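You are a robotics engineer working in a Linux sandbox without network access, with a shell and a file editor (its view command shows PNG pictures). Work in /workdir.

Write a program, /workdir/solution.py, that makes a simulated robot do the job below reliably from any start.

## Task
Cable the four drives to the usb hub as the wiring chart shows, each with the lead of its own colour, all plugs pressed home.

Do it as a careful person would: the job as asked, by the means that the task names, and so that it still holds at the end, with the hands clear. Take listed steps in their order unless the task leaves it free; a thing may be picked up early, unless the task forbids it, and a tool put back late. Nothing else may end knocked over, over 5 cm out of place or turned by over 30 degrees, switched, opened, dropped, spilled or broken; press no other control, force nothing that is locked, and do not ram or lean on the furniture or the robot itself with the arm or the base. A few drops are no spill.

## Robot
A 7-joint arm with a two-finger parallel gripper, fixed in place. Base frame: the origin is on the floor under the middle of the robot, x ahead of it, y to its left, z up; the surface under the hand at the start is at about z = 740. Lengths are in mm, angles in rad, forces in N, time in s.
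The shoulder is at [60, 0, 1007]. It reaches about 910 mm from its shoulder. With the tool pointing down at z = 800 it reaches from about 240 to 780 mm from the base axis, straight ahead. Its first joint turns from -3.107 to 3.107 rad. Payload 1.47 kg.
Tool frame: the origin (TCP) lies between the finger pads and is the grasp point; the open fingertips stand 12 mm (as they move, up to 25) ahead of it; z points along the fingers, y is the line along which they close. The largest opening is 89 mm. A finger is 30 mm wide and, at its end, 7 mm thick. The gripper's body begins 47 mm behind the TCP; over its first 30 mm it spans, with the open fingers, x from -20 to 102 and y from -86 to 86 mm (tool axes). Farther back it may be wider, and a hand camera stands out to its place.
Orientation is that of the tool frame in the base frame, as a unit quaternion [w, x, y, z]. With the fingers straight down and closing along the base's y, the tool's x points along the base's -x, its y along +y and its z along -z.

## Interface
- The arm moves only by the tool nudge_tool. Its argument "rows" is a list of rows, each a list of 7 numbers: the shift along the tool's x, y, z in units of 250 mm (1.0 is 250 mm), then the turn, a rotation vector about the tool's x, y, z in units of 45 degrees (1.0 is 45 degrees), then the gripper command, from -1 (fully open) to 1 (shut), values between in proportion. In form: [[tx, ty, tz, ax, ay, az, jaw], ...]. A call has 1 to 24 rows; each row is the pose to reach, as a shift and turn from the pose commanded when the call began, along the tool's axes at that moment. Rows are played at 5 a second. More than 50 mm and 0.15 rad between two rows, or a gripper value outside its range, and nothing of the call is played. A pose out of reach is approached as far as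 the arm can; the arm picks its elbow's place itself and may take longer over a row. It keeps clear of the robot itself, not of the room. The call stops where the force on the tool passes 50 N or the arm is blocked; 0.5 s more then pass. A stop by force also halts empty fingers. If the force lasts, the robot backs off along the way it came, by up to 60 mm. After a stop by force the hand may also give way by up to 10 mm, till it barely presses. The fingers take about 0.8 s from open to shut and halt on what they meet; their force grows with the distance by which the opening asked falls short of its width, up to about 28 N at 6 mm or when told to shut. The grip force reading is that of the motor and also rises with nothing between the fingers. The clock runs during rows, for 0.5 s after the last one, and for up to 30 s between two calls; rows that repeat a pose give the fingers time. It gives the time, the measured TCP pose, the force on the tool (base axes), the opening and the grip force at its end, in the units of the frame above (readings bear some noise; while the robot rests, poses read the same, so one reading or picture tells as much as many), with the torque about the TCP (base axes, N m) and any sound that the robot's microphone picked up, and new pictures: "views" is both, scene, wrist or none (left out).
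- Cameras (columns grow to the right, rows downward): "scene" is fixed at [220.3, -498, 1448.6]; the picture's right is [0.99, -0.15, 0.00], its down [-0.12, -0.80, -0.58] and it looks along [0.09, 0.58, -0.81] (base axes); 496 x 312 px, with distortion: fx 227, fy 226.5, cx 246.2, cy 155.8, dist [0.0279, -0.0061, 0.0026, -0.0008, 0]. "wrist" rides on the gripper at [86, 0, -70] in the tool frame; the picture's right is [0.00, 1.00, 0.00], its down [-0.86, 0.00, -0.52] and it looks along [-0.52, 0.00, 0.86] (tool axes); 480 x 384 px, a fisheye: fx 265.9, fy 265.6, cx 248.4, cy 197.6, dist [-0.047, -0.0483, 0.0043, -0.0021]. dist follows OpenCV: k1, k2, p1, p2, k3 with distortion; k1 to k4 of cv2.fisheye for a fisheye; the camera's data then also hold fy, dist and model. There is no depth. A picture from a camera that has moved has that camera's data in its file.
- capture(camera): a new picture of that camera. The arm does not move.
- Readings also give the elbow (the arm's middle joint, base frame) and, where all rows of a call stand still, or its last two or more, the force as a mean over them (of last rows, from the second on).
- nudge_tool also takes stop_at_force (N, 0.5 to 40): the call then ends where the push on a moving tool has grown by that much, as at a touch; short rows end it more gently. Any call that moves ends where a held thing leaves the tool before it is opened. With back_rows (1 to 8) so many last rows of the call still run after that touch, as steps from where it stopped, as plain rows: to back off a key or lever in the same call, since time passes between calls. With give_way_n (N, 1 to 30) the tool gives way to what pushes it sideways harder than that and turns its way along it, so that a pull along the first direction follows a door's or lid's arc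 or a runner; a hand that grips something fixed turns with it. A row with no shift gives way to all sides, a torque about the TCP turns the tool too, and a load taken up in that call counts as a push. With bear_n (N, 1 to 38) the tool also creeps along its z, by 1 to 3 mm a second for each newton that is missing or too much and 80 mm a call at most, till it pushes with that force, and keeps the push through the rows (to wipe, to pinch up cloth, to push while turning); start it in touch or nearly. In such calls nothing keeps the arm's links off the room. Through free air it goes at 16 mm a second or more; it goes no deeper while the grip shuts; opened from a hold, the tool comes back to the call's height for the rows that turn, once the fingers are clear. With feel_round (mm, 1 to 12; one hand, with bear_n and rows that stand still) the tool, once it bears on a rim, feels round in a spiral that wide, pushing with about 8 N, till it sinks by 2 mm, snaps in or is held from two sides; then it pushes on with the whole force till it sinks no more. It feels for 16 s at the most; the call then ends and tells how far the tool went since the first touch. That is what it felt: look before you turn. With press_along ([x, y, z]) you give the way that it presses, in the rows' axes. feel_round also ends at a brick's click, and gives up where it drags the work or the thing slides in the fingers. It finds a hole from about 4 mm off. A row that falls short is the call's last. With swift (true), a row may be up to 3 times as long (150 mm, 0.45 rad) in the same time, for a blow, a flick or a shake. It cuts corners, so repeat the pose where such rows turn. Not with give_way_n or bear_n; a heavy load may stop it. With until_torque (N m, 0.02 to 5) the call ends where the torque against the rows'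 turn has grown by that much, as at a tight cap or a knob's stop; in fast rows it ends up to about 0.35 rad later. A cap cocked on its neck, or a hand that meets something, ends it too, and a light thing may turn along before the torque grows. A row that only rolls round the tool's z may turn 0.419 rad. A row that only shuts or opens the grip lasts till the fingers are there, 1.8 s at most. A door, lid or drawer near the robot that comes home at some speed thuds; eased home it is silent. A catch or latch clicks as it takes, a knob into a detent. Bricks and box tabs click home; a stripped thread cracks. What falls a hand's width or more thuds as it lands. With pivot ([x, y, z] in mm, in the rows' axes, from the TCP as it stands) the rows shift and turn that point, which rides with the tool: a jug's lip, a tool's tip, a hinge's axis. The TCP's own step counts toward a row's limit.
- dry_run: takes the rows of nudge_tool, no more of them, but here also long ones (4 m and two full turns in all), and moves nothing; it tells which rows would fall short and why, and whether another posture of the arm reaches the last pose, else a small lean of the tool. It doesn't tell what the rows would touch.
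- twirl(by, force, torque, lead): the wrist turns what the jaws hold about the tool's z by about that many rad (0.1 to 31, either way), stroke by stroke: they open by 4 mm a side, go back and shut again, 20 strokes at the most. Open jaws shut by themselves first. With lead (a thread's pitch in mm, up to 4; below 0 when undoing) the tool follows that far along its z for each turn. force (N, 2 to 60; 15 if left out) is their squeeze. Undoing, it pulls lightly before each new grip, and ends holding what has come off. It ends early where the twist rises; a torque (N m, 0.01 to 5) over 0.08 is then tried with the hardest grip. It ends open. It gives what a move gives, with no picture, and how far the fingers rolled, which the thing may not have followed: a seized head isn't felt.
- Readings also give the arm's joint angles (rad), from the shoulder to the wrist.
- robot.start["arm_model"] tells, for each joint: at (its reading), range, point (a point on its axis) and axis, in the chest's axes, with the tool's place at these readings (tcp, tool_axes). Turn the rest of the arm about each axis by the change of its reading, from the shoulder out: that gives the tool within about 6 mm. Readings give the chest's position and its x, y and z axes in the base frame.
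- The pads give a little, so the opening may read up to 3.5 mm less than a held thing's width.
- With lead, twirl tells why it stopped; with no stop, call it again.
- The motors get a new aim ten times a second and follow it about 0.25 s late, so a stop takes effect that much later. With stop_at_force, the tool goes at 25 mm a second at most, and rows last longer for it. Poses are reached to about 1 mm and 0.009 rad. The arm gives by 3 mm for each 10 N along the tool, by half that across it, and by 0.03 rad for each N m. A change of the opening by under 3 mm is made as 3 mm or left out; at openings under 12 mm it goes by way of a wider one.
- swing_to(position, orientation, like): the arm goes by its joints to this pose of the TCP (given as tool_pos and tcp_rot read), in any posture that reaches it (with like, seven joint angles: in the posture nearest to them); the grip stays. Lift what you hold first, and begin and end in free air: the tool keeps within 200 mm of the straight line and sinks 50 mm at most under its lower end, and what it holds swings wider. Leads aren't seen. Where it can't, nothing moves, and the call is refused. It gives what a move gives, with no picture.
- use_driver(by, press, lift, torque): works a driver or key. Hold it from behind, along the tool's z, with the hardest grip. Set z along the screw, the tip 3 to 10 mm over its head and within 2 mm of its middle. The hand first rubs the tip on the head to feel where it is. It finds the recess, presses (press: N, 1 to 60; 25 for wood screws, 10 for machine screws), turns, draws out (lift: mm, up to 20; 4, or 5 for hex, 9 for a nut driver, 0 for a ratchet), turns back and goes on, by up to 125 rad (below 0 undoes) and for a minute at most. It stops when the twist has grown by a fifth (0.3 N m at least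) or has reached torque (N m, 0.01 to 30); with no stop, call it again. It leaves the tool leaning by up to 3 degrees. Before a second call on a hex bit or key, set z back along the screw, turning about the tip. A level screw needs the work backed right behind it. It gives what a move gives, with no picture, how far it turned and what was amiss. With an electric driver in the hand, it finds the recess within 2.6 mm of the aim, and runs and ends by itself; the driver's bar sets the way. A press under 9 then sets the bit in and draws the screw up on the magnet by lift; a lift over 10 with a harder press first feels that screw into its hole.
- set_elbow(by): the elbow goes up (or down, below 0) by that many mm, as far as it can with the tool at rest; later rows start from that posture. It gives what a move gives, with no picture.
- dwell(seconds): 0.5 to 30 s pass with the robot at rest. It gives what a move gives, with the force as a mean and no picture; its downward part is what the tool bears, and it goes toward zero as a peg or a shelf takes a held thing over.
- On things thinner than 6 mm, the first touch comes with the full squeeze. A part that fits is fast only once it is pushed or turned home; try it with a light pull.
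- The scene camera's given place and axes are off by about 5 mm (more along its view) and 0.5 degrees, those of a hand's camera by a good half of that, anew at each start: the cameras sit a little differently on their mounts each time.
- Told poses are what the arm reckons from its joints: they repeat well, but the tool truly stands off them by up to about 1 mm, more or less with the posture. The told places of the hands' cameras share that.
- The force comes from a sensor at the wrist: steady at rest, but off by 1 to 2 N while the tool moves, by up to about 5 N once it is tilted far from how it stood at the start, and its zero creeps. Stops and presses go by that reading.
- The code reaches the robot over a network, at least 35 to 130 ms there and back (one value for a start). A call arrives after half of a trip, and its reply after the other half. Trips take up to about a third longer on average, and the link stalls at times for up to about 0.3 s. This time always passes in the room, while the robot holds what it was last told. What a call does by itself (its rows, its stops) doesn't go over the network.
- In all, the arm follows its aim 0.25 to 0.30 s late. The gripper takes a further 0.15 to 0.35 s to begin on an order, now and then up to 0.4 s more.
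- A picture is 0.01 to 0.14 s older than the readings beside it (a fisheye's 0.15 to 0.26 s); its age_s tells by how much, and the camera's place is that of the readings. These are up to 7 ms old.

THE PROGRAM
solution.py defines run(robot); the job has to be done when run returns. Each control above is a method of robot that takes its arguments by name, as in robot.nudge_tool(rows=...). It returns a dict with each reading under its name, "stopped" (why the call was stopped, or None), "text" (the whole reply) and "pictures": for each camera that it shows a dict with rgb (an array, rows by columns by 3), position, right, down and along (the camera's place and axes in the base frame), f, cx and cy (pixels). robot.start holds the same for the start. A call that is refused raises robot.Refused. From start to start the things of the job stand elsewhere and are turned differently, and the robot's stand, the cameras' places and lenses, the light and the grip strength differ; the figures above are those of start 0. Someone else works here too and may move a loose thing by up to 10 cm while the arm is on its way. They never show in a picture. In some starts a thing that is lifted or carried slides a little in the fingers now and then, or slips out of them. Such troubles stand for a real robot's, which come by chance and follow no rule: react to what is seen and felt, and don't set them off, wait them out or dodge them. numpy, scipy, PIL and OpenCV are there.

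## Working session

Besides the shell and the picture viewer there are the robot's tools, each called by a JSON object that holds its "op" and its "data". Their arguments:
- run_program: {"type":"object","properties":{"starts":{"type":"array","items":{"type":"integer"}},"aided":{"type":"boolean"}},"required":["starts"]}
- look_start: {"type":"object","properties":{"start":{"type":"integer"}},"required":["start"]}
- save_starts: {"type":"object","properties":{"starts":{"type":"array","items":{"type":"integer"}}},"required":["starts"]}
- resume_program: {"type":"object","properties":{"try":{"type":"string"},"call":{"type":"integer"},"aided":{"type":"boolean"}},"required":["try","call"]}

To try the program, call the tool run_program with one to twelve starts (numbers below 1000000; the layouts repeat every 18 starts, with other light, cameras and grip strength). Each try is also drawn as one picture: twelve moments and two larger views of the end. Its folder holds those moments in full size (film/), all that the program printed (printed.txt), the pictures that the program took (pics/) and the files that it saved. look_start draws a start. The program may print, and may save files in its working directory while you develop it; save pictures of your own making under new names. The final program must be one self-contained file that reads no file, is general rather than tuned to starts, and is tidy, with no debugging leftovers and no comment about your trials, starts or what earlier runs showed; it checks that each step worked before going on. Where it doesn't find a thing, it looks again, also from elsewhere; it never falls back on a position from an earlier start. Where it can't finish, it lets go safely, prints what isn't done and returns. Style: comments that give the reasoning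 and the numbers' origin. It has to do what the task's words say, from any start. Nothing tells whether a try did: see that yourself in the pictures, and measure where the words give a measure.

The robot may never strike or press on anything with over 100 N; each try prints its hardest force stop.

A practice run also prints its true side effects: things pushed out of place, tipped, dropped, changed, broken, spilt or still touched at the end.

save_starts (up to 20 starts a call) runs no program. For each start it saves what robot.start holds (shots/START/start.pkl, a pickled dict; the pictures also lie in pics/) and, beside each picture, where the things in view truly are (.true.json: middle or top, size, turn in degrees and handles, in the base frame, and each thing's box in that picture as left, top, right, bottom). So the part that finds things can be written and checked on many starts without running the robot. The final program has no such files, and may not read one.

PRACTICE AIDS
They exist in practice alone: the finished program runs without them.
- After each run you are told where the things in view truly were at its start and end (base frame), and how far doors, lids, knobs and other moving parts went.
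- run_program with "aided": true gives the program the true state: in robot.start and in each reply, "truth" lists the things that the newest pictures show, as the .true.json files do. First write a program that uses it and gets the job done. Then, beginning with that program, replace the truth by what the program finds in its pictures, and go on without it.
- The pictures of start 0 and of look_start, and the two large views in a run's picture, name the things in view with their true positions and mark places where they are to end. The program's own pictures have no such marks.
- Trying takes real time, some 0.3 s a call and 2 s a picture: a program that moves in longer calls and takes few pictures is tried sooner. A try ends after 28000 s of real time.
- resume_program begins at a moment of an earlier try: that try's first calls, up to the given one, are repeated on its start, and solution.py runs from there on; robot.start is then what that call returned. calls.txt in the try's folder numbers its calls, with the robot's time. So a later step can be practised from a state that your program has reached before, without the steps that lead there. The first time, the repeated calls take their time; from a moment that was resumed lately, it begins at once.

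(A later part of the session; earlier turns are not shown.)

```bash
cd /workdir && grep -n -A22 "def lift" /tmp/src_before/f_job.py | cut -c1-170; grep -n -B3 -A6 "self.arm.grip(0)" /tmp/src_before/f_job.py | head -40| cut -c1-170; grep -n -A4 "def grip" /tmp/src_before/d_arm.py; sed -n '/^37[5-9] /,/^386 /p' runs/027_start6/trace.txt | cut -c1-200;  sed -n '/^33[0-9] /,/^346 /p' runs/027_start10/trace.txt | cut -c1-200
```

```text
230:    def lift(self, height):
231-        if self.arm.shift(unit(2 * UP - self.arm.pose.z) * height, step=4, stop_at_force=6):
232-            raise Trouble("the lead could not be lifted")
233-
234-    def carry(self, hold, stand, tool, tether):
235-        """Lift the held plug and take the hand to the pose `tool`, which is near `stand`."""
236-        self.lift(30)
237-        self.travel(self.planner.beside(stand, tool), hold=hold, **tether)
238-        self.check_grip(hold)
239-
240-    def lay_down(self, hold, stand, tether):
241-        self.carry(hold, stand, stand.pose.shifted(UP * 25), tether)
242-        self.arm.touch(-UP * 27, step=3)
243-        self.arm.shift(UP * 1.5)
244-
245-    def fetch(self, colour):
246-        """Draw a lead out to the side by its cable, for a plug that is hidden or cannot be taken."""
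247-        pinch, top, end = self.planner.fetching(colour)
248-        self.arm.grip(CABLE_GAP)
249-        self.travel(self.planner.beside(pinch, stand_off(pinch.pose)))
250-        self.approach(pinch.pose.shifted(UP * 4))
251-        self.arm.touch(pinch.pose.p - self.arm.aim.p)
252-        self.arm.grip(0)
187-        pinch = PLUG_TAIL + [NECK / 2, 0, 0] if hold.by_neck else PLUG_MIDDLE
188-        moved = seen.at(pinch) - plug.at(pinch)
189-        self.arm.reach(goal.shifted(moved))
190:        self.arm.grip(0)
191-        held = self.arm.pose.inverse() @ plug.shifted(moved)
192-        DBG('  gripped', self.arm.gap, DBG_HELD(self.arm.pose @ held, colour))
193-        self.check_grip(hold)
194-        self.bench.cables[colour] = np.zeros((0, 3))
195-        return Pose(held.p * [1, 0, 1], hold.plug.R)        # the pads centre and square it
196-
--
249-        self.travel(self.planner.beside(pinch, stand_off(pinch.pose)))
250-        self.approach(pinch.pose.shifted(UP * 4))
251-        self.arm.touch(pinch.pose.p - self.arm.aim.p)
252:        self.arm.grip(0)
253-        if self.arm.gap < CABLE_RADIUS:
254-            raise Trouble(f"the {COLOURS[colour]} cable was missed")
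255-        self.lift(50)
256-        self.swing(top)
257-        self.swing(end)
258-
156:    def grip(self, gap):
157-        self.jaw = float(np.clip(1 - 2 * gap / FULL_GAP, -1, 1))
158-        return self.follow([self.aim] * 2)
159-
160-
375 nudge t=598.2 p=[421.6, 242.1, 769.4] F=[-0.4, 0.9, -0.5] T=[-0.14, 0.0, 0.07] gap=27.6 q=[1.0, 0.9, -0.3, 1.5, -0.2, 1.7, 2.7]  
376 nudge t=599.7 p=[421.6, 241.8, 766.0] F=[-0.3, 0.8, 0.2] T=[-0.17, 0.02, 0.02] gap=27.6 q=[1.0, 0.9, -0.3, 1.5, -0.2, 1.7, 2.7]  stopped in row 5: the force on the tool changed by as much as was a
377 nudge t=600.5 p=[420.8, 242.1, 766.1] F=[-0.2, 1.0, -0.1] T=[-0.13, 0.02, 0.02] gap=27.6 q=[1.0, 0.9, -0.3, 1.4, -0.2, 1.7, 2.7]  
378 nudge t=601.4 p=[420.9, 242.1, 767.0] F=[-0.2, 0.8, -0.4] T=[-0.13, 0.01, 0.03] gap=27.6 q=[1.0, 0.9, -0.3, 1.5, -0.2, 1.7, 2.7]  
380 nudge t=602.4 p=[420.3, 241.1, 767.2] F=[-0.3, 0.8, -0.2] T=[-0.11, 0.0, 0.05] gap=27.6 q=[1.0, 0.9, -0.3, 1.5, -0.2, 1.7, 2.7]  
381 nudge t=603.2 p=[420.7, 242.2, 766.2] F=[-0.1, 0.9, -0.1] T=[-0.1, 0.0, 0.03] gap=27.6 q=[1.0, 0.9, -0.3, 1.4, -0.2, 1.7, 2.7]  
382 nudge t=604.0 p=[421.2, 240.9, 767.2] F=[-0.3, 0.8, -0.3] T=[-0.12, 0.0, 0.06] gap=27.6 q=[1.0, 0.9, -0.3, 1.5, -0.2, 1.7, 2.7]  
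383 nudge t=605.9 p=[421.1, 240.8, 766.2] F=[-0.3, 0.8, -0.4] T=[-0.12, 0.0, 0.06] gap=6.1 q=[1.0, 0.9, -0.3, 1.5, -0.2, 1.7, 2.7]  
385 nudge t=607.8 p=[422.8, 249.2, 790.6] F=[-0.1, 1.0, -0.5] T=[-0.16, 0.02, 0.03] gap=0.0 q=[1.0, 0.9, -0.3, 1.4, -0.2, 1.7, 2.7]  stopped in row 7: the held thing left the tool; the commanded pose 
387 nudge t=609.5 p=[422.7, 249.2, 790.5] F=[0.0, 1.1, -0.2] T=[-0.13, 0.02, 0.02] gap=22.0 q=[1.0, 0.9, -0.3, 1.4, -0.2, 1.7, 2.7]  
388 nudge t=612.9 p=[437.6, 306.7, 827.4] F=[-0.4, 1.2, -0.3] T=[-0.14, -0.01, 0.07] gap=22.0 q=[1.0, 1.1, -0.3, 1.0, -0.2, 2.0, 2.6]  
389 nudge t=613.7 p=[437.6, 306.3, 827.2] F=[-0.3, 1.0, -0.3] T=[-0.13, 0.0, 0.06] gap=22.0 q=[1.0, 1.1, -0.3, 1.0, -0.2, 2.0, 2.6]  
390 nudge t=620.2 p=[437.6, 306.8, 975.7] F=[-0.2, 0.8, -0.2] T=[-0.1, 0.01, 0.03] gap=22.0 q=[1.0, 1.0, -0.3, 0.8, -0.3, 2.3, 2.5]  
391 swing t=621.8 p=[427.2, 298.0, 968.0] F=[-0.2, 0.8, 0.1] T=[-0.1, -0.02, 0.04] gap=22.0 q=[1.0, 0.5, -0.2, 1.4, -0.2, 1.8, 1.9]  
392 swing t=623.3 p=[417.5, 289.5, 960.2] F=[0.2, 0.1, -0.5] T=[-0.05, 0.02, -0.01] gap=22.0 q=[0.9, 0.2, -0.1, 1.8, -0.1, 1.4, 1.2]  
393 swing t=624.9 p=[407.2, 281.1, 952.1] F=[0.0, 0.4, 0.1] T=[-0.07, -0.01, 0.0] gap=22.0 q=[0.8, -0.1, -0.1, 2.2, -0.0, 1.0, 0.5]  
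394 swing t=626.5 p=[398.0, 272.9, 944.8] F=[-0.1, 0.1, 0.4] T=[-0.05, 0.01, 0.0] gap=22.0 q=[0.7, -0.3, -0.0, 2.6, 0.1, 0.5, -0.2]  
395 nudge t=628.3 p=[398.0, 272.6, 944.8] F=[0.0, 0.2, 0.1] T=[-0.03, 0.01, 0.0] gap=88.3 q=[0.7, -0.3, -0.0, 2.6, 0.1, 0.5, -0.2]  
397 swing t=630.2 p=[296.5, 305.9, 981.4] F=[0.0, 0.4, -0.1] T=[-0.06, 0.0, -0.01] gap=88.3 q=[0.9, -0.5, 0.1, 2.6, -0.2, 0.8, 0.5]  
398 swing t=632.0 p=[195.8, 339.5, 1018.0] F=[0.0, 0.3, 0.5] T=[-0.05, 0.04, -0.01] gap=88.3 q=[1.2, -0.6, 0.2, 2.5, -0.4, 1.0, 1.4]  
400 swing t=633.5 p=[141.8, 463.8, 976.8] F=[-0.3, 0.3, 0.8] T=[-0.07, 0.01, -0.03] gap=88.3 q=[1.5, -0.2, 0.1, 2.3, -0.5, 0.8, 1.4]  
401 swing t=635.0 p=[87.7, 588.8, 936.5] F=[0.0, 0.1, 0.3] T=[-0.02, 0.0, 0.0] gap=88.3 q=[1.7, 0.2, -0.1, 2.0, -0.6, 0.7, 1.3]  
403 swing t=636.7 p=[212.0, 585.4, 950.8] F=[-0.4, 0.5, 0.3] T=[-0.1, -0.05, -0.01] gap=88.3 q=[1.4, 0.3, -0.0, 1.8, -0.2, 0.8, 0.7]  
405 swing t=638.3 p=[354.7, 503.9, 1031.3] F=[0.0, 0.2, 0.4] T=[-0.05, 0.01, -0.01] gap=88.3 q=[1.1, 0.2, -0.1, 1.7, -0.1, 1.0, 0.3]  
407 swing t=640.0 p=[465.7, 357.1, 950.6] F=[-0.2, 0.1, 0.1] T=[-0.03, -0.03, -0.01] gap=88.3 q=[0.7, 0.1, -0.0, 2.1, 0.0, 0.7, -0.1]  
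409 nudge t=652.1 p=[465.8, 357.1, 950.6] F=[-0.3, 0.3, 0.2] T=[-0.05, -0.03, -0.01] gap=27.9 q=[0.7, 0.1, -0.0, 2.1, 0.0, 0.7, -0.1]  
410 swing t=654.5 p=[448.2, 314.7, 882.3] F=[-0.1, 0.6, 0.0] T=[-0.09, 0.0, 0.02] gap=27.9 q=[0.9, 0.4, -0.2, 1.7, -0.1, 1.3, 1.3]  
411 swing t=656.9 p=[430.8, 272.9, 813.6] F=[-0.3, 0.2, 0.0] T=[-0.04, -0.03, 0.06] gap=27.9 q=[1.0, 0.9, -0.3, 1.4, -0.2, 1.7, 2.7]  
413 nudge t=658.9 p=[426.9, 257.8, 791.3] F=[-0.1, 0.8, -0.2] T=[-0.1, 0.02, 0.04] gap=27.9 q=[1.0, 0.9, -0.3, 1.4, -0.2, 1.7, 2.7]  
415 nudge t=660.6 p=[423.2, 247.8, 776.5] F=[-0.1, 0.8, 0.1] T=[-0.08, 0.01, 0.04] gap=27.9 q=[1.0, 0.9, -0.3, 1.5, -0.2, 1.6, 2.7]  
417 nudge t=661.8 p=[421.6, 242.5, 769.7] F=[-0.1, 0.9, 0.0] T=[-0.09, 0.0, 0.05] gap=27.9 q=[1.0, 0.9, -0.3, 1.5, -0.2, 1.6, 2.7]  
418 nudge t=663.3 p=[421.5, 242.2, 767.2] F=[-0.3, 0.7, 0.4] T=[-0.11, 0.01, 0.05] gap=27.9 q=[1.0, 0.9, -0.3, 1.5, -0.2, 1.6, 2.7]  stopped in row 5: the force on the tool changed by as much as was a
419 nudge t=664.1 p=[420.4, 242.7, 767.3] F=[-0.3, 0.7, 0.0] T=[-0.08, -0.02, 0.07] gap=27.9 q=[1.0, 0.9, -0.3, 1.5, -0.2, 1.6, 2.7]  
420 nudge t=665.0 p=[421.7, 242.2, 768.4] F=[-0.2, 0.9, 0.1] T=[-0.09, 0.0, 0.06] gap=27.9 q=[1.0, 0.9, -0.3, 1.5, -0.2, 1.6, 2.7]  
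421 nudge t=665.8 p=[421.6, 242.3, 768.3] F=[-0.3, 0.9, -0.1] T=[-0.11, -0.01, 0.07] gap=27.9 q=[1.0, 0.9, -0.3, 1.5, -0.2, 1.6, 2.7]  
423 nudge t=666.8 p=[420.5, 242.8, 768.2] F=[-0.2, 0.9, -0.1] T=[-0.11, -0.01, 0.07] gap=27.9 q=[1.0, 0.9, -0.3, 1.5, -0.2, 1.6, 2.7]  
424 nudge t=667.6 p=[421.5, 242.2, 768.2] F=[-0.5, 0.8, 0.0] T=[-0.1, -0.03, 0.09] gap=27.9 q=[1.0, 0.9, -0.3, 1.5, -0.2, 1.6, 2.7]  
425 nudge t=668.5 p=[420.9, 241.3, 767.4] F=[-0.4, 0.7, 0.1] T=[-0.08, -0.02, 0.07] gap=27.9 q=[1.0, 0.9, -0.3, 1.5, -0.2, 1.6, 2.7]  
426 nudge t=670.1 p=[420.9, 241.7, 767.5] F=[-0.1, 0.8, -0.1] T=[-0.1, 0.0, 0.04] gap=6.1 q=[1.0, 0.9, -0.3, 1.5, -0.2, 1.6, 2.7]  
428 nudge t=672.4 p=[423.8, 249.9, 796.4] F=[-0.1, 0.9, -0.2] T=[-0.1, 0.01, 0.03] gap=6.1 q=[1.0, 0.8, -0.3, 1.5, -0.2, 1.7, 2.7]  
429 nudge t=677.3 p=[420.1, 254.2, 903.1] F=[0.2, 0.4, -0.3] T=[-0.08, 0.04, 0.01] gap=6.1 q=[0.9, 0.4, -0.2, 1.7, -0.1, 1.5, 2.0]  
430 nudge t=682.2 p=[415.3, 257.6, 1010.4] F=[0.0, 0.4, -0.2] T=[-0.08, 0.0, 0.0] gap=6.1 q=[0.8, 0.0, -0.2, 1.8, -0.1, 1.5, 1.3]  
431 nudge t=687.1 p=[411.6, 261.2, 1117.7] F=[0.0, 0.4, -0.1] T=[-0.07, 0.0, 0.01] gap=6.1 q=[0.8, -0.2, -0.2, 1.9, -0.0, 1.4, 0.6]  
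432 nudge t=692.0 p=[407.5, 265.1, 1224.6] F=[0.0, 0.1, -0.1] T=[-0.02, 0.01, 0.01] gap=6.1 q=[1.0, -0.4, -0.3, 1.9, -0.1, 1.2, -0.1]  
434 nudge t=693.6 p=[419.1, 257.3, 1207.8] F=[-0.1, 0.1, 0.3] T=[-0.05, 0.0, -0.01] gap=6.1 q=[1.0, -0.3, -0.4, 1.7, -0.0, 1.4, -0.5]  
435 nudge t=695.1 p=[430.8, 249.0, 1190.0] F=[-0.1, 0.2, -0.1] T=[-0.03, -0.01, 0.01] gap=6.1 q=[1.1, -0.2, -0.5, 1.6, 0.1, 1.5, -1.0]  
436 nudge t=696.6 p=[442.3, 239.2, 1173.2] F=[0.1, 0.1, -0.2] T=[-0.02, 0.02, 0.0] gap=6.1 q=[1.0, -0.0, -0.6, 1.5, 0.2, 1.7, -1.5]  
437 nudge t=698.1 p=[453.3, 230.8, 1156.0] F=[-0.6, 0.2, 0.1] T=[-0.05, -0.08, -0.01] gap=6.1 q=[0.9, 0.1, -0.7, 1.4, 0.4, 1.9, -2.0]  
439 nudge t=702.2 p=[447.1, 236.1, 1073.0] F=[-0.4, 0.3, -0.2] T=[-0.04, -0.04, 0.01] gap=6.1 q=[1.0, -0.0, -0.6, 1.8, 0.2, 1.5, -1.9]  
441 nudge t=708.7 p=[367.7, 313.6, 979.1] F=[0.0, 0.4, 0.2] T=[-0.05, 0.02, 0.01] gap=6.1 q=[1.2, -0.1, -0.4, 2.1, -0.2, 1.1, -1.4]  
443 nudge t=712.1 p=[333.7, 336.0, 933.1] F=[0.0, 0.4, 0.3] T=[-0.04, 0.04, -0.01] gap=6.1 q=[1.3, 0.0, -0.3, 2.1, -0.3, 1.2, -1.2]  
444 nudge t=715.9 p=[274.8, 380.2, 903.0] F=[-0.1, 0.7, 0.0] T=[-0.08, 0.01, -0.01] gap=6.1 q=[1.4, 0.2, -0.2, 2.1, -0.4, 1.2, -0.9]  
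445 nudge t=718.6 p=[266.4, 410.6, 861.2] F=[0.5, 0.4, 1.0] T=[-0.02, 0.07, -0.04] gap=6.1 q=[1.5, 0.4, -0.2, 1.9, -0.5, 1.3, -0.8]  
447 nudge t=720.2 p=[267.3, 410.6, 847.2] F=[1.6, 0.3, 2.2] T=[-0.02, 0.05, -0.05] gap=6.1 q=[1.5, 0.4, -0.2, 2.0, -0.5, 1.2, -0.7]  
448 nudge t=721.0 p=[266.9, 410.2, 848.5] F=[1.1, 0.4, 1.2] T=[-0.04, 0.06, -0.06] gap=6.1 q=[1.5, 0.4, -0.2, 2.0, -0.5, 1.2, -0.7]  
449 nudge t=721.8 p=[267.0, 410.3, 848.5] F=[0.9, 0.5, 1.3] T=[-0.03, 0.06, -0.06] gap=6.1 q=[1.5, 0.4, -0.2, 2.0, -0.5, 1.2, -0.7]  
450 nudge t=722.6 p=[266.5, 409.5, 848.6] F=[0.8, 0.7, 1.1] T=[-0.05, 0.04, -0.05] gap=6.1 q=[1.5, 0.4, -0.2, 2.0, -0.5, 1.2, -0.7]  
451 nudge t=724.2 p=[267.3, 409.9, 845.7] F=[0.8, 0.5, 1.9] T=[-0.05, 0.04, -0.06] gap=6.1 q=[1.5, 0.4, -0.2, 2.0, -0.5, 1.2, -0.7]  stopped in row 5: the force on the tool changed by as much as was a
452 nudge t=725.5 p=[267.7, 409.0, 843.0] F=[1.5, 0.2, 3.4] T=[-0.01, 0.07, -0.04] gap=6.1 q=[1.5, 0.4, -0.2, 2.0, -0.5, 1.2, -0.7]  
453 nudge t=726.7 p=[267.6, 409.7, 839.7] F=[1.4, -0.8, 5.9] T=[-0.08, 0.05, -0.05] gap=6.1 q=[1.5, 0.4, -0.2, 2.0, -0.5, 1.2, -0.7]  
454 nudge t=727.9 p=[267.6, 410.2, 839.5] F=[0.9, -2.4, 14.7] T=[-0.23, -0.07, -0.09] gap=6.1 q=[1.5, 0.4, -0.2, 2.0, -0.5, 1.2, -0.7]  
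455 nudge t=729.1 p=[267.8, 411.5, 839.0] F=[-0.2, -2.8, 20.8] T=[-0.36, -0.12, -0.12] gap=6.1 q=[1.5, 0.4, -0.2, 1.9, -0.5, 1.2, -0.7]  
456 nudge t=730.1 p=[267.2, 411.0, 837.1] F=[0.3, -1.9, 20.1] T=[-0.27, 0.02, -0.12] gap=6.1 q=[1.5, 0.4, -0.2, 2.0, -0.5, 1.2, -0.7]  
457 nudge t=731.2 p=[267.1, 410.9, 836.2] F=[0.7, -1.1, 21.8] T=[-0.29, -0.02, -0.11] gap=6.1 q=[1.5, 0.4, -0.2, 2.0, -0.5, 1.2, -0.7]  
458 nudge t=732.4 p=[267.4, 411.4, 835.3] F=[-0.3, -1.0, 27.2] T=[-0.42, -0.05, -0.16] gap=6.1 q=[1.5, 0.4, -0.2, 2.0, -0.5, 1.2, -0.7]  
459 nudge t=733.6 p=[267.4, 410.6, 830.8] F=[0.4, -1.5, 27.1] T=[-0.36, -0.09, -0.17] gap=6.1 q=[1.5, 0.4, -0.2, 2.0, -0.5, 1.2, -0.7] snap 
460 nudge t=734.6 p=[267.5, 409.7, 831.0] F=[1.3, 0.8, 1.8] T=[0.04, 0.21, -0.12] gap=6.1 q=[1.5, 0.4, -0.2, 2.0, -0.5, 1.2, -0.7]  
461 nudge t=736.0 p=[267.5, 409.8, 830.9] F=[0.1, 0.7, 0.3] T=[-0.08, 0.04, -0.05] gap=22.0 q=[1.5, 0.4, -0.2, 2.0, -0.5, 1.2, -0.7]  
462 nudge t=739.7 p=[235.8, 440.3, 885.6] F=[-0.1, 0.6, 0.1] T=[-0.08, 0.01, -0.02] gap=22.0 q=[1.6, 0.4, -0.1, 1.8, -0.5, 1.4, -0.7]  
463 nudge t=740.5 p=[235.2, 439.6, 885.9] F=[0.0, 0.4, 0.3] T=[-0.06, 0.03, -0.03] gap=22.0 q=[1.6, 0.4, -0.1, 1.8, -0.5, 1.4, -0.7]  
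464 nudge t=744.7 p=[235.4, 440.5, 975.1] F=[-0.1, 0.8, 0.5] T=[-0.08, 0.03, -0.05] gap=22.0 q=[1.6, 0.3, -0.1, 1.7, -0.5, 1.6, -0.8]  
465 swing t=748.1 p=[212.8, 390.6, 1017.1] F=[-0.2, 0.4, 0.3] T=[-0.07, 0.01, -0.03] gap=22.0 q=[1.3, -0.4, 0.1, 2.4, -0.5, 1.0, 1.5]  
466 nudge t=750.1 p=[212.9, 390.3, 1017.7] F=[-0.2, 0.4, 0.6] T=[-0.08, 0.03, -0.03] gap=88.7 q=[1.3, -0.4, 0.1, 2.4, -0.5, 1.0, 1.5]  
468 swing t=751.6 p=[147.7, 461.3, 977.2] F=[-0.3, -0.3, 0.5] T=[0.01, 0.01, 0.01] gap=88.7 q=[1.4, -0.2, 0.1, 2.3, -0.6, 0.8, 1.4]  
469 swing t=753.5 p=[82.7, 531.5, 937.9] F=[-0.1, 0.2, 0.6] T=[-0.07, 0.03, -0.01] gap=88.7 q=[1.5, 0.0, 0.2, 2.2, -0.7, 0.6, 1.3]  
471 swing t=756.1 p=[238.4, 609.0, 951.2] F=[0.1, 0.2, 0.4] T=[-0.05, 0.03, 0.0] gap=88.7 q=[1.3, 0.4, -0.0, 1.6, -0.2, 0.9, 0.6]  
473 swing t=758.4 p=[325.8, 470.6, 1030.2] F=[-0.1, 0.2, 0.3] T=[-0.06, 0.01, 0.01] gap=88.7 q=[1.2, 0.0, -0.1, 1.9, -0.1, 1.0, 0.3]  
475 swing t=760.1 p=[469.3, 387.5, 950.2] F=[-0.3, 0.2, 0.6] T=[-0.05, -0.01, -0.01] gap=88.7 q=[0.8, 0.2, -0.0, 2.0, 0.0, 0.7, -0.1]  
477 swing t=761.7 p=[421.2, 251.5, 944.4] F=[0.1, 0.7, 1.0] T=[-0.12, 0.03, -0.03] gap=88.7 q=[0.7, -0.3, -0.1, 2.5, 0.1, 0.6, -0.3]  
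479 swing t=769.8 p=[456.5, 299.2, 858.9] F=[-0.2, 0.3, 0.3] T=[-0.06, -0.01, 0.0] gap=88.7 q=[0.7, 0.2, -0.0, 2.1, 0.0, 0.8, -0.2]  
480 swing t=770.9 p=[487.1, 280.3, 798.3] F=[-0.2, 0.3, 0.2] T=[-0.08, 0.0, 0.01] gap=88.7 q=[0.6, 0.5, -0.0, 1.8, -0.1, 1.0, -0.3]  
481 swing t=771.9 p=[478.5, 283.3, 784.6] F=[-0.3, 0.4, 0.0] T=[-0.08, -0.02, 0.02] gap=88.7 q=[0.6, 0.5, -0.0, 1.8, -0.1, 1.0, -0.2]  
483 swing t=773.3 p=[456.5, 283.7, 809.5] F=[-0.1, 0.9, -0.1] T=[-0.15, 0.01, 0.03] gap=88.7 q=[0.6, 0.4, 0.0, 1.9, -0.1, 1.1, -0.2]  
484 swing t=776.6 p=[405.9, 143.0, 804.5] F=[-0.5, 0.6, 0.3] T=[-0.1, -0.06, 0.0] gap=88.7 q=[0.5, -0.0, -0.1, 2.6, 0.2, 0.5, 2.0]  
485 swing t=778.4 p=[406.4, 136.8, 770.4] F=[-0.1, 0.2, 0.3] T=[-0.04, 0.0, -0.01] gap=88.7 q=[0.5, 0.1, -0.1, 2.7, 0.3, 0.4, 1.9]  
487 nudge t=781.0 p=[406.4, 136.7, 770.4] F=[0.2, 0.4, 0.3] T=[-0.07, 0.04, 0.0] gap=27.9 q=[0.5, 0.1, -0.1, 2.7, 0.3, 0.4, 1.9]  
488 swing t=782.6 p=[397.5, 184.2, 894.4] F=[-0.6, 0.3, 0.1] T=[-0.04, -0.07, -0.02] gap=27.9 q=[0.5, -0.2, -0.0, 2.5, 0.1, 0.8, 2.2]  
489 swing t=784.0 p=[395.8, 217.9, 860.9] F=[-0.1, 0.5, 0.6] T=[-0.07, 0.01, 0.01] gap=27.9 q=[0.7, -0.0, -0.0, 2.4, -0.4, 0.9, 2.3]  
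490 swing t=785.5 p=[394.4, 250.1, 827.2] F=[-0.5, 0.6, 0.5] T=[-0.05, 0.0, -0.02] gap=27.9 q=[1.0, 0.2, -0.1, 2.4, -1.0, 0.9, 2.4]  
491 nudge t=786.7 p=[384.0, 255.3, 817.6] F=[0.0, 0.6, 0.7] T=[-0.04, 0.07, -0.05] gap=27.9 q=[1.0, 0.2, -0.0, 2.4, -1.0, 0.9, 2.5]  
493 nudge t=788.8 p=[395.8, 245.9, 794.7] F=[0.0, 0.7, 0.8] T=[-0.05, 0.07, -0.05] gap=27.9 q=[1.0, 0.2, -0.1, 2.4, -1.1, 0.9, 2.5]  
495 nudge t=790.4 p=[403.1, 240.5, 778.3] F=[0.1, 0.7, 0.6] T=[-0.05, 0.07, -0.06] gap=27.9 q=[1.0, 0.3, -0.1, 2.4, -1.1, 0.9, 2.6]  
497 nudge t=791.6 p=[406.2, 237.7, 771.9] F=[0.0, 0.6, 0.6] T=[-0.05, 0.06, -0.05] gap=27.9 q=[1.0, 0.3, -0.1, 2.4, -1.2, 0.8, 2.6]  
< truncated lines 143-1032 >
...=868.7 p=[180.6, 393.0, 847.8] F=[0.5, 0.6, 0.3] T=[0.0, 0.08, -0.08] gap=5.6 q=[1.4, 0.4, 0.1, 2.0, -0.4, 1.4, -0.4]  
568 nudge t=871.7 p=[181.5, 392.7, 837.1] F=[0.1, 0.2, 0.5] T=[0.01, 0.02, -0.03] gap=5.6 q=[1.4, 0.4, 0.1, 2.0, -0.5, 1.4, -0.4]  stopped in row 12: the force on the tool changed by as much as was as
569 nudge t=872.9 p=[181.8, 393.9, 836.5] F=[-0.7, 0.4, 8.6] T=[-0.2, -0.02, -0.06] gap=5.6 q=[1.4, 0.4, 0.1, 2.0, -0.5, 1.4, -0.4]  
570 nudge t=873.8 p=[181.0, 395.4, 835.6] F=[-0.5, 2.1, 10.5] T=[-0.29, -0.11, -0.04] gap=5.6 q=[1.4, 0.4, 0.1, 2.0, -0.5, 1.4, -0.4]  
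571 nudge t=874.8 p=[180.9, 395.5, 835.5] F=[-1.0, 2.6, 13.5] T=[-0.31, -0.12, -0.03] gap=5.6 q=[1.4, 0.4, 0.1, 2.0, -0.5, 1.4, -0.4]  
572 nudge t=876.0 p=[181.3, 396.2, 835.1] F=[-2.0, 4.9, 18.5] T=[-0.34, -0.15, 0.0] gap=5.9 q=[1.4, 0.4, 0.1, 2.0, -0.5, 1.4, -0.4]  
573 nudge t=876.9 p=[179.7, 397.4, 834.0] F=[-2.8, 7.4, 20.9] T=[-0.36, -0.16, -0.02] gap=5.9 q=[1.4, 0.4, 0.1, 2.0, -0.5, 1.4, -0.4]  
574 nudge t=877.9 p=[179.7, 397.0, 834.0] F=[-0.2, 0.0, 0.5] T=[-0.06, -0.04, -0.02] gap=5.6 q=[1.4, 0.4, 0.1, 2.0, -0.5, 1.4, -0.4]  
575 nudge t=880.3 p=[180.2, 397.1, 846.9] F=[-0.1, 0.4, 0.0] T=[0.0, -0.01, -0.02] gap=5.6 q=[1.4, 0.4, 0.1, 2.0, -0.5, 1.4, -0.4]  
577 nudge t=882.5 p=[176.5, 403.2, 875.7] F=[0.3, 0.1, -0.3] T=[0.01, 0.02, -0.04] gap=5.6 q=[1.4, 0.3, 0.2, 1.9, -0.4, 1.5, -0.5]  
578 nudge t=884.8 p=[191.7, 376.1, 902.1] F=[0.1, 0.2, -0.2] T=[0.0, 0.02, -0.04] gap=5.6 q=[1.3, 0.1, 0.2, 2.1, -0.3, 1.4, -0.7]  
579 nudge t=888.1 p=[238.0, 344.5, 938.0] F=[0.2, 0.3, -0.2] T=[-0.02, 0.01, -0.02] gap=5.6 q=[1.1, -0.1, 0.1, 2.2, -0.2, 1.2, -1.1]  
580 nudge t=891.7 p=[290.3, 304.8, 978.3] F=[0.1, 0.0, -0.3] T=[0.03, 0.02, -0.01] gap=5.6 q=[1.1, -0.3, -0.1, 2.3, -0.1, 1.1, -1.5]  
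582 nudge t=898.2 p=[380.5, 240.7, 1072.8] F=[-0.4, 0.0, -0.6] T=[0.04, -0.06, -0.03] gap=5.6 q=[1.0, -0.2, -0.4, 1.9, 0.1, 1.5, -1.9]  
584 nudge t=902.1 p=[386.7, 236.2, 1155.7] F=[-0.3, 0.1, -0.7] T=[0.03, -0.02, -0.02] gap=5.6 q=[0.9, -0.1, -0.5, 1.6, 0.3, 1.8, -2.0]  
586 nudge t=903.8 p=[369.7, 238.8, 1174.4] F=[-0.3, 0.0, -0.6] T=[0.04, -0.03, -0.01] gap=5.6 q=[0.9, -0.1, -0.4, 1.6, 0.2, 1.8, -1.5]  
587 nudge t=905.4 p=[351.9, 239.2, 1192.5] F=[-0.3, 0.3, -0.1] T=[0.0, -0.07, -0.01] gap=5.6 q=[1.0, -0.2, -0.3, 1.6, 0.1, 1.8, -1.0]  
588 nudge t=907.0 p=[332.6, 240.5, 1210.5] F=[-0.4, -0.2, -0.1] T=[0.07, -0.07, -0.02] gap=5.6 q=[0.9, -0.3, -0.2, 1.6, 0.0, 1.8, -0.4]  
589 nudge t=908.6 p=[314.4, 240.6, 1228.2] F=[-0.4, -0.2, -0.4] T=[0.06, -0.08, -0.01] gap=5.6 q=[0.8, -0.4, -0.0, 1.7, -0.0, 1.7, 0.1]  
591 nudge t=911.8 p=[336.2, 254.7, 1173.9] F=[-0.1, 0.0, -0.2] T=[0.03, -0.03, -0.01] gap=5.6 q=[0.8, -0.3, 0.1, 1.8, -0.2, 1.7, 0.5]  
592 nudge t=914.8 p=[356.9, 267.2, 1118.9] F=[0.0, 0.4, -0.2] T=[-0.02, -0.01, -0.04] gap=5.6 q=[0.8, -0.2, 0.3, 1.9, -0.5, 1.6, 0.9]  
593 nudge t=920.1 p=[396.9, 292.5, 1010.5] F=[-0.1, -0.1, 0.1] T=[0.04, 0.01, 0.0] gap=5.6 q=[0.7, -0.1, 0.4, 2.2, -1.0, 1.3, 1.7]  
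594 nudge t=923.2 p=[417.6, 305.3, 955.8] F=[0.2, -1.2, 0.4] T=[0.12, 0.08, 0.12] gap=5.6 q=[0.7, 0.0, 0.4, 2.3, -1.3, 1.2, 2.0]  
595 nudge t=926.1 p=[437.4, 317.7, 901.5] F=[-0.2, -0.8, -0.2] T=[0.07, -0.03, 0.1] gap=5.6 q=[0.7, 0.1, 0.4, 2.4, -1.6, 1.0, 2.3]  
596 nudge t=929.0 p=[458.1, 329.4, 846.6] F=[-0.2, -0.7, 0.0] T=[0.07, -0.02, 0.08] gap=5.6 q=[0.6, 0.2, 0.3, 2.4, -1.9, 0.8, 2.5]  
597 nudge t=932.8 p=[477.7, 343.3, 792.6] F=[-0.1, -0.3, 0.1] T=[0.06, -0.01, 0.02] gap=5.6 q=[0.6, 0.4, 0.2, 2.3, -2.1, 0.6, 2.5]  
599 nudge t=934.3 p=[478.1, 343.2, 784.0] F=[-0.3, -1.0, -0.2] T=[0.12, -0.06, 0.1] gap=5.6 q=[0.6, 0.4, 0.2, 2.3, -2.2, 0.6, 2.6]  stopped in row 5: the force on the tool changed by as much as was as
600 nudge t=935.2 p=[478.4, 343.2, 786.6] F=[-0.4, -0.5, -0.2] T=[0.08, -0.05, 0.04] gap=5.6 q=[0.6, 0.4, 0.2, 2.3, -2.2, 0.6, 2.6]  
602 nudge t=937.4 p=[478.4, 343.1, 786.5] F=[-0.6, -0.1, -0.1] T=[0.05, -0.08, 0.0] gap=22.0 q=[0.6, 0.4, 0.2, 2.3, -2.2, 0.6, 2.6]  
603 nudge t=940.8 p=[424.0, 331.5, 829.7] F=[-0.4, -0.7, 0.0] T=[0.09, -0.05, 0.05] gap=22.0 q=[0.6, 0.2, 0.3, 2.5, -2.0, 0.6, 2.5]  
604 nudge t=941.5 p=[424.5, 331.1, 830.8] F=[0.1, -1.0, 0.0] T=[0.12, 0.0, 0.11] gap=22.0 q=[0.6, 0.2, 0.3, 2.5, -2.0, 0.6, 2.5]  
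605 nudge t=947.8 p=[423.3, 331.5, 974.9] F=[-0.8, -0.3, 0.1] T=[0.06, -0.08, 0.0] gap=22.0 q=[0.6, -0.2, 0.2, 2.5, -1.4, 0.4, 1.8]  
606 swing t=949.5 p=[390.7, 330.0, 962.6] F=[0.0, -0.5, 0.1] T=[0.1, -0.01, 0.02] gap=22.0 q=[0.7, -0.2, 0.2, 2.4, -0.7, 0.6, 1.1]  
607 swing t=951.2 p=[358.2, 328.7, 951.0] F=[-0.3, -0.5, -0.1] T=[0.1, -0.05, -0.01] gap=22.0 q=[0.9, -0.2, -0.0, 2.4, -0.1, 0.7, 0.2]  
608 nudge t=953.1 p=[358.7, 328.7, 950.7] F=[-0.4, -0.2, 0.3] T=[0.04, -0.07, -0.02] gap=88.7 q=[0.9, -0.2, -0.0, 2.4, -0.1, 0.7, 0.2]  
610 swing t=955.1 p=[276.7, 275.2, 953.3] F=[-0.1, -0.1, -0.1] T=[0.05, -0.02, -0.01] gap=88.7 q=[0.9, -0.4, 0.1, 2.5, -0.3, 1.0, 1.1]  
612 swing t=956.8 p=[146.1, 349.7, 1018.0] F=[-0.3, 0.1, -0.1] T=[0.02, -0.06, -0.01] gap=88.7 q=[1.4, -0.5, 0.2, 2.4, -0.4, 1.1, 1.7]  
614 swing t=958.9 p=[57.7, 444.6, 977.4] F=[-0.2, -0.6, 0.3] T=[0.1, -0.02, 0.01] gap=88.7 q=[1.7, -0.2, 0.1, 2.3, -0.6, 1.0, 1.7]  
615 swing t=960.0 p=[-30.6, 539.8, 936.4] F=[-0.5, -0.3, -0.9] T=[0.11, -0.12, -0.03] gap=88.7 q=[2.0, 0.2, -0.1, 2.0, -0.6, 0.9, 1.6]  
617 swing t=962.4 p=[79.7, 592.7, 943.9] F=[-0.5, -0.6, 0.0] T=[0.11, -0.08, 0.0] gap=88.7 q=[1.7, 0.3, -0.1, 1.8, -0.4, 0.9, 1.2]  
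618 swing t=963.6 p=[191.6, 646.3, 950.4] F=[-0.3, -0.5, -0.4] T=[0.1, -0.07, 0.0] gap=88.7 q=[1.4, 0.5, -0.0, 1.4, -0.2, 1.0, 0.8]  
620 swing t=965.1 p=[224.0, 535.8, 990.3] F=[-0.3, -0.5, -0.9] T=[0.11, -0.08, -0.01] gap=88.7 q=[1.4, 0.1, -0.0, 1.9, -0.2, 0.9, 0.7]  
621 swing t=967.0 p=[258.4, 427.0, 1030.4] F=[-0.1, -0.2, -0.2] T=[0.07, -0.04, -0.01] gap=88.7 q=[1.2, -0.2, 0.0, 2.1, -0.2, 1.0, 0.6]  
623 nudge t=983.7 p=[258.7, 426.1, 1030.6] F=[-0.4, -0.5, -0.1] T=[0.11, -0.08, -0.01] gap=27.6 q=[1.2, -0.2, 0.0, 2.1, -0.2, 1.0, 0.6]  
624 swing t=985.0 p=[286.6, 528.8, 926.1] F=[-0.4, -0.1, -0.3] T=[0.04, -0.08, -0.01] gap=27.6 q=[1.2, 0.2, 0.0, 1.9, -0.2, 0.8, 0.7]  
625 swing t=986.3 p=[316.1, 631.8, 823.3] F=[-0.3, 0.1, 0.4] T=[0.0, -0.03, -0.02] gap=27.6 q=[1.3, 0.7, -0.1, 1.5, -0.1, 0.7, 0.7]  
627 nudge t=988.2 p=[318.4, 633.6, 796.1] F=[-0.1, -0.3, -0.3] T=[0.09, -0.05, 0.0] gap=27.6 q=[1.3, 0.8, -0.1, 1.5, -0.1, 0.7, 0.7]  
629 nudge t=989.8 p=[321.0, 635.9, 778.9] F=[-0.4, -0.3, 0.6] T=[0.07, -0.06, -0.01] gap=27.6 q=[1.3, 0.8, -0.1, 1.5, -0.1, 0.6, 0.7]  
631 nudge t=991.0 p=[321.8, 637.8, 770.3] F=[0.4, -0.6, 0.2] T=[0.11, 0.03, 0.02] gap=27.6 q=[1.3, 0.8, -0.1, 1.4, -0.1, 0.6, 0.7]  
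632 nudge t=992.4 p=[321.8, 637.7, 767.9] F=[-0.1, -0.6, 0.1] T=[0.07, -0.03, 0.0] gap=27.6 q=[1.3, 0.9, -0.1, 1.4, -0.1, 0.6, 0.7]  stopped in row 5: the force on the tool changed by as much as was a
633 nudge t=993.2 p=[320.6, 637.4, 769.0] F=[-0.2, -0.2, 0.1] T=[0.06, -0.04, -0.01] gap=27.6 q=[1.3, 0.8, -0.1, 1.4, -0.1, 0.6, 0.7]  
634 nudge t=994.0 p=[320.8, 637.4, 768.9] F=[-0.2, -0.4, -0.1] T=[0.09, -0.05, -0.01] gap=27.6 q=[1.3, 0.8, -0.1, 1.4, -0.1, 0.6, 0.7]  
635 nudge t=994.8 p=[321.8, 637.9, 767.8] F=[-0.6, -0.3, 0.2] T=[0.07, -0.11, -0.02] gap=27.6 q=[1.3, 0.9, -0.1, 1.4, -0.1, 0.6, 0.7]  
637 nudge t=995.7 p=[321.1, 636.3, 768.9] F=[-0.7, -0.6, -0.2] T=[0.13, -0.12, -0.01] gap=27.6 q=[1.3, 0.8, -0.1, 1.5, -0.1, 0.6, 0.7]  
638 nudge t=996.5 p=[321.2, 636.4, 768.9] F=[-0.6, -0.8, -0.5] T=[0.15, -0.11, 0.0] gap=27.6 q=[1.3, 0.8, -0.1, 1.5, -0.1, 0.6, 0.7]  
639 nudge t=997.2 p=[321.2, 636.3, 768.9] F=[-0.5, -0.7, -0.3] T=[0.15, -0.08, 0.0] gap=27.6 q=[1.3, 0.8, -0.1, 1.5, -0.1, 0.6, 0.7]  
640 nudge t=998.8 p=[321.3, 636.4, 768.1] F=[-0.3, -0.2, 0.6] T=[0.07, -0.06, -0.01] gap=16.1 q=[1.3, 0.8, -0.1, 1.5, -0.1, 0.6, 0.7]  
642 nudge t=1001.0 p=[318.9, 635.5, 797.7] F=[-0.3, -0.3, -0.4] T=[0.08, -0.06, -0.01] gap=16.1 q=[1.3, 0.8, -0.1, 1.5, -0.1, 0.7, 0.7]  
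643 nudge t=1003.9 p=[287.4, 646.5, 838.1] F=[-0.3, -0.2, 0.0] T=[0.07, -0.05, -0.02] gap=16.1 q=[1.3, 0.7, -0.1, 1.4, -0.1, 0.8, 0.7]  
644 nudge t=1009.2 p=[169.5, 644.8, 810.9] F=[-0.2, -0.2, -0.4] T=[0.08, -0.06, -0.02] gap=16.1 q=[1.3, 0.6, 0.1, 1.7, -0.2, 0.6, 0.4]  
645 nudge t=1011.4 p=[135.7, 655.0, 794.0] F=[-0.5, -0.3, 0.1] T=[0.08, -0.08, -0.03] gap=16.1 q=[1.4, 0.7, 0.1, 1.7, -0.2, 0.5, 0.4]  
646 nudge t=1013.8 p=[135.9, 655.4, 768.2] F=[-0.1, -0.6, 1.5] T=[0.07, -0.04, -0.01] gap=16.1 q=[1.4, 0.7, 0.1, 1.7, -0.2, 0.5, 0.4]  
647 nudge t=1014.5 p=[135.9, 655.3, 768.2] F=[-0.3, -0.4, 0.6] T=[0.11, -0.07, -0.03] gap=16.1 q=[1.4, 0.7, 0.1, 1.7, -0.2, 0.5, 0.4]  
648 nudge t=1015.9 p=[135.9, 655.2, 768.2] F=[-0.2, -0.5, 0.0] T=[0.1, -0.04, -0.01] gap=22.0 q=[1.4, 0.7, 0.1, 1.7, -0.2, 0.5, 0.4]  
649 nudge t=1019.5 p=[129.5, 638.2, 835.3] F=[0.3, -0.8, -0.1] T=[0.15, 0.02, -0.01] gap=22.0 q=[1.4, 0.6, 0.1, 1.7, -0.2, 0.6, 0.4]  
650 nudge t=1020.2 p=[129.6, 637.7, 834.8] F=[-0.6, -0.2, 0.2] T=[0.04, -0.1, -0.04] gap=22.0 q=[1.4, 0.6, 0.1, 1.7, -0.2, 0.6, 0.4]  
651 nudge t=1026.4 p=[128.8, 637.2, 975.4] F=[-0.5, -0.5, -0.1] T=[0.11, -0.09, -0.03] gap=22.0 q=[1.4, 0.4, 0.2, 1.6, -0.2, 0.9, 0.4]  
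652 swing t=1027.8 p=[178.4, 593.7, 950.4] F=[-0.1, -0.2, -0.2] T=[0.06, -0.04, -0.02] gap=22.0 q=[1.5, 0.3, -0.0, 1.7, -0.2, 0.9, 0.9]  
653 nudge t=1030.0 p=[178.3, 593.9, 950.4] F=[-0.1, -0.2, 0.2] T=[0.06, -0.03, -0.02] gap=88.7 q=[1.5, 0.3, -0.0, 1.7, -0.2, 0.9, 0.9]  
655 swing t=1032.0 p=[212.7, 520.0, 990.4] F=[-0.1, -0.5, 0.0] T=[0.11, -0.03, -0.01] gap=88.7 q=[1.4, 0.1, -0.0, 2.0, -0.2, 0.9, 0.8]  
656 swing t=1033.8 p=[248.0, 444.3, 1030.8] F=[-0.2, -0.2, 0.0] T=[0.06, -0.03, -0.02] gap=88.7 q=[1.2, -0.2, 0.0, 2.1, -0.1, 1.0, 0.6]  
658 swing t=1036.0 p=[380.3, 346.1, 950.4] F=[-0.4, 0.0, 0.2] T=[0.04, -0.05, -0.02] gap=88.7 q=[0.8, -0.1, 0.0, 2.3, -0.1, 0.7, 0.2]  
660 swing t=1038.2 p=[343.7, 238.3, 955.3] F=[-0.3, -0.3, 0.0] T=[0.08, -0.05, -0.02] gap=88.7 q=[0.7, -0.5, -0.0, 2.6, -0.0, 0.8, 0.0]  
662 swing t=1040.1 p=[234.3, 309.1, 986.2] F=[0.0, -0.2, 0.2] T=[0.07, -0.01, 0.0] gap=88.7 q=[1.1, -0.5, 0.1, 2.5, -0.2, 1.0, 0.9]  
663 swing t=1041.8 p=[124.9, 380.0, 1017.9] F=[-0.5, -0.5, -0.5] T=[0.1, -0.12, 0.01] gap=88.7 q=[1.5, -0.4, 0.2, 2.3, -0.5, 1.2, 1.8]  
665 swing t=1043.1 p=[68.8, 458.3, 977.1] F=[-0.1, -0.6, -0.3] T=[0.13, -0.03, 0.01] gap=88.7 q=[1.6, -0.1, 0.1, 2.2, -0.6, 1.0, 1.7]  
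666 swing t=1044.9 p=[13.2, 535.5, 937.0] F=[-0.7, -0.9, 0.2] T=[0.14, -0.09, 0.01] gap=88.7 q=[1.8, 0.1, 0.0, 2.1, -0.7, 0.8, 1.6]  
668 nudge t=1060.3 p=[12.5, 536.2, 936.9] F=[-0.2, -0.3, 0.0] T=[0.09, -0.04, -0.01] gap=28.5 q=[1.8, 0.1, 0.0, 2.1, -0.7, 0.8, 1.6]  
669 swing t=1061.7 p=[18.1, 539.4, 914.7] F=[-0.4, -0.4, 0.0] T=[0.1, -0.07, -0.03] gap=28.5 q=[1.7, 0.1, 0.0, 2.2, -0.4, 0.6, 1.2]  
670 swing t=1062.8 p=[23.6, 542.6, 892.2] F=[-0.9, -0.1, 0.2] T=[0.05, -0.15, -0.1] gap=28.5 q=[1.6, 0.1, 0.0, 2.3, -0.3, 0.3, 0.9]  
671 swing t=1063.9 p=[49.1, 567.1, 878.4] F=[-0.3, -0.8, -0.5] T=[0.19, -0.06, -0.05] gap=28.5 q=[1.7, 0.2, -0.1, 2.3, -0.0, 0.0, 0.6]  
672 swing t=1065.1 p=[74.4, 591.4, 863.6] F=[-0.3, -0.7, -0.8] T=[0.21, -0.04, -0.03] gap=28.5 q=[2.0, 0.4, -0.4, 2.3, 0.2, -0.3, 0.4]  
673 nudge t=1068.8 p=[116.2, 604.4, 809.0] F=[-0.8, -0.9, -0.8] T=[0.2, -0.11, -0.07] gap=28.5 q=[1.9, 0.7, -0.3, 2.3, 0.5, -0.8, 0.1]  
675 nudge t=1070.8 p=[121.5, 620.7, 788.6] F=[-0.9, -0.9, -0.6] T=[0.18, -0.1, -0.08] gap=28.5 q=[1.9, 0.8, -0.2, 2.2, 0.5, -0.8, 0.1]  
677 nudge t=1072.3 p=[126.4, 631.1, 774.7] F=[-0.9, -1.1, -0.3] T=[0.16, -0.1, -0.08] gap=28.5 q=[1.8, 0.9, -0.2, 2.1, 0.5, -0.8, 0.1]  
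679 nudge t=1073.5 p=[128.3, 637.5, 768.9] F=[-0.8, -1.2, -0.4] T=[0.17, -0.09, -0.06] gap=28.5 q=[1.8, 0.9, -0.2, 2.1, 0.5, -0.8, 0.1]  
680 nudge t=1075.0 p=[127.9, 637.4, 766.1] F=[-0.7, -1.1, -0.1] T=[0.18, -0.09, -0.06] gap=28.5 q=[1.8, 0.9, -0.2, 2.1, 0.5, -0.8, 0.1]  stopped in row 5: the force on the tool changed by as much as w
681 nudge t=1075.7 p=[128.2, 637.5, 767.1] F=[-0.5, -1.1, -0.7] T=[0.21, -0.07, -0.02] gap=28.5 q=[1.8, 0.9, -0.2, 2.1, 0.5, -0.8, 0.1]  
683 nudge t=1076.7 p=[128.3, 637.3, 767.0] F=[-0.7, -1.1, -0.6] T=[0.2, -0.08, -0.05] gap=28.5 q=[1.8, 0.9, -0.2, 2.1, 0.5, -0.8, 0.1]  
684 nudge t=1078.2 p=[128.9, 637.9, 766.2] F=[-0.8, -1.0, -0.3] T=[0.15, -0.08, -0.07] gap=5.9 q=[1.8, 0.9, -0.2, 2.1, 0.5, -0.8, 0.1]  
686 nudge t=1080.4 p=[124.9, 628.2, 795.1] F=[-0.6, -1.1, -0.6] T=[0.18, -0.07, -0.05] gap=5.9 q=[1.9, 0.8, -0.2, 2.1, 0.5, -0.7, 0.1]  
687 nudge t=1084.2 p=[99.9, 630.4, 866.1] F=[-1.2, -1.1, -0.5] T=[0.17, -0.12, -0.12] gap=5.9 q=[2.0, 0.6, -0.3, 2.2, 0.6, -0.6, -0.1]  
688 nudge t=1087.7 p=[75.6, 633.4, 937.4] F=[-0.7, -0.7, -0.6] T=[0.16, -0.08, -0.08] gap=5.9 q=[2.1, 0.4, -0.4, 2.2, 0.8, -0.3, -0.2]  
689 nudge t=1090.3 p=[71.4, 617.9, 983.6] F=[-0.8, -0.9, -0.7] T=[0.19, -0.1, -0.12] gap=5.9 q=[2.1, 0.2, -0.5, 2.2, 0.7, 0.0, -0.2]  
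690 nudge t=1092.8 p=[66.3, 602.8, 1029.8] F=[-0.8, -0.3, -0.8] T=[0.14, -0.08, -0.11] gap=5.9 q=[2.2, 0.0, -0.6, 2.1, 0.4, 0.4, 0.0]  
691 nudge t=1095.4 p=[61.0, 587.3, 1075.9] F=[-0.5, -0.4, -1.0] T=[0.16, -0.06, -0.06] gap=5.9 q=[2.2, -0.0, -0.6, 2.0, 0.1, 0.7, 0.4]  
692 nudge t=1097.9 p=[56.7, 570.9, 1121.8] F=[-0.4, -0.6, -0.8] T=[0.16, -0.07, -0.03] gap=5.9 q=[2.2, -0.0, -0.5, 1.8, -0.3, 1.0, 0.8]  
693 nudge t=1102.8 p=[50.0, 538.8, 1223.9] F=[-0.3, -0.5, -0.3] T=[0.11, -0.04, -0.01] gap=5.9 q=[2.2, 0.0, -0.4, 1.4, -0.5, 1.4, 1.1]  
695 nudge t=1107.4 p=[115.6, 462.4, 1224.2] F=[-0.1, -1.0, -0.3] T=[0.17, -0.02, 0.01] gap=5.9 q=[2.3, -0.2, -0.6, 1.6, -0.5, 1.6, 1.0]  
696 nudge t=1112.0 p=[180.5, 386.9, 1225.2] F=[0.0, -0.3, -0.2] T=[0.08, -0.01, -0.02] gap=5.9 q=[2.2, -0.4, -0.6, 1.7, -0.5, 1.7, 0.9]  
697 nudge t=1116.5 p=[245.9, 310.9, 1227.0] F=[-0.2, -0.6, -0.6] T=[0.13, -0.05, -0.02] gap=5.9 q=[2.2, -0.6, -0.6, 1.7, -0.5, 1.8, 0.8]  
698 nudge t=1121.1 p=[311.3, 235.6, 1227.1] F=[0.1, -0.5, -0.5] T=[0.13, 0.0, -0.02] gap=5.9 q=[2.1, -0.8, -0.6, 1.8, -0.6, 1.9, 0.7]  
700 nudge t=1122.7 p=[323.4, 241.1, 1207.6] F=[0.0, 0.5, -0.7] T=[-0.01, -0.03, -0.04] gap=5.9 q=[2.2, -0.8, -0.7, 1.7, -0.6, 1.9, 0.3]  
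701 nudge t=1124.2 p=[336.6, 248.6, 1189.9] F=[-0.5, -0.1, -0.2] T=[0.07, -0.08, -0.06] gap=5.9 q=[2.3, -1.0, -0.8, 1.7, -0.7, 1.9, 0.0]  
702 nudge t=1125.7 p=[349.6, 255.8, 1171.1] F=[0.4, -0.5, -0.4] T=[0.14, 0.03, -0.03] gap=5.9 q=[2.4, -1.1, -0.8, 1.8, -0.7, 1.8, -0.2]  
703 nudge t=1127.2 p=[361.9, 263.4, 1153.8] F=[0.1, -0.7, -0.6] T=[0.16, 0.02, -0.04] gap=5.9 q=[2.4, -1.3, -0.8, 1.9, -0.8, 1.7, -0.5]  
705 nudge t=1129.6 p=[364.2, 258.5, 1183.9] F=[-0.3, 0.0, -0.7] T=[0.08, -0.04, -0.06] gap=5.9 q=[2.4, -1.3, -0.8, 1.8, -0.7, 1.8, -0.5]  
707 nudge t=1131.1 p=[364.5, 257.7, 1183.8] F=[-0.4, -0.1, -0.4] T=[0.08, -0.05, -0.07] gap=22.0 q=[2.4, -1.3, -0.8, 1.8, -0.7, 1.8, -0.5] thud, thud 
```

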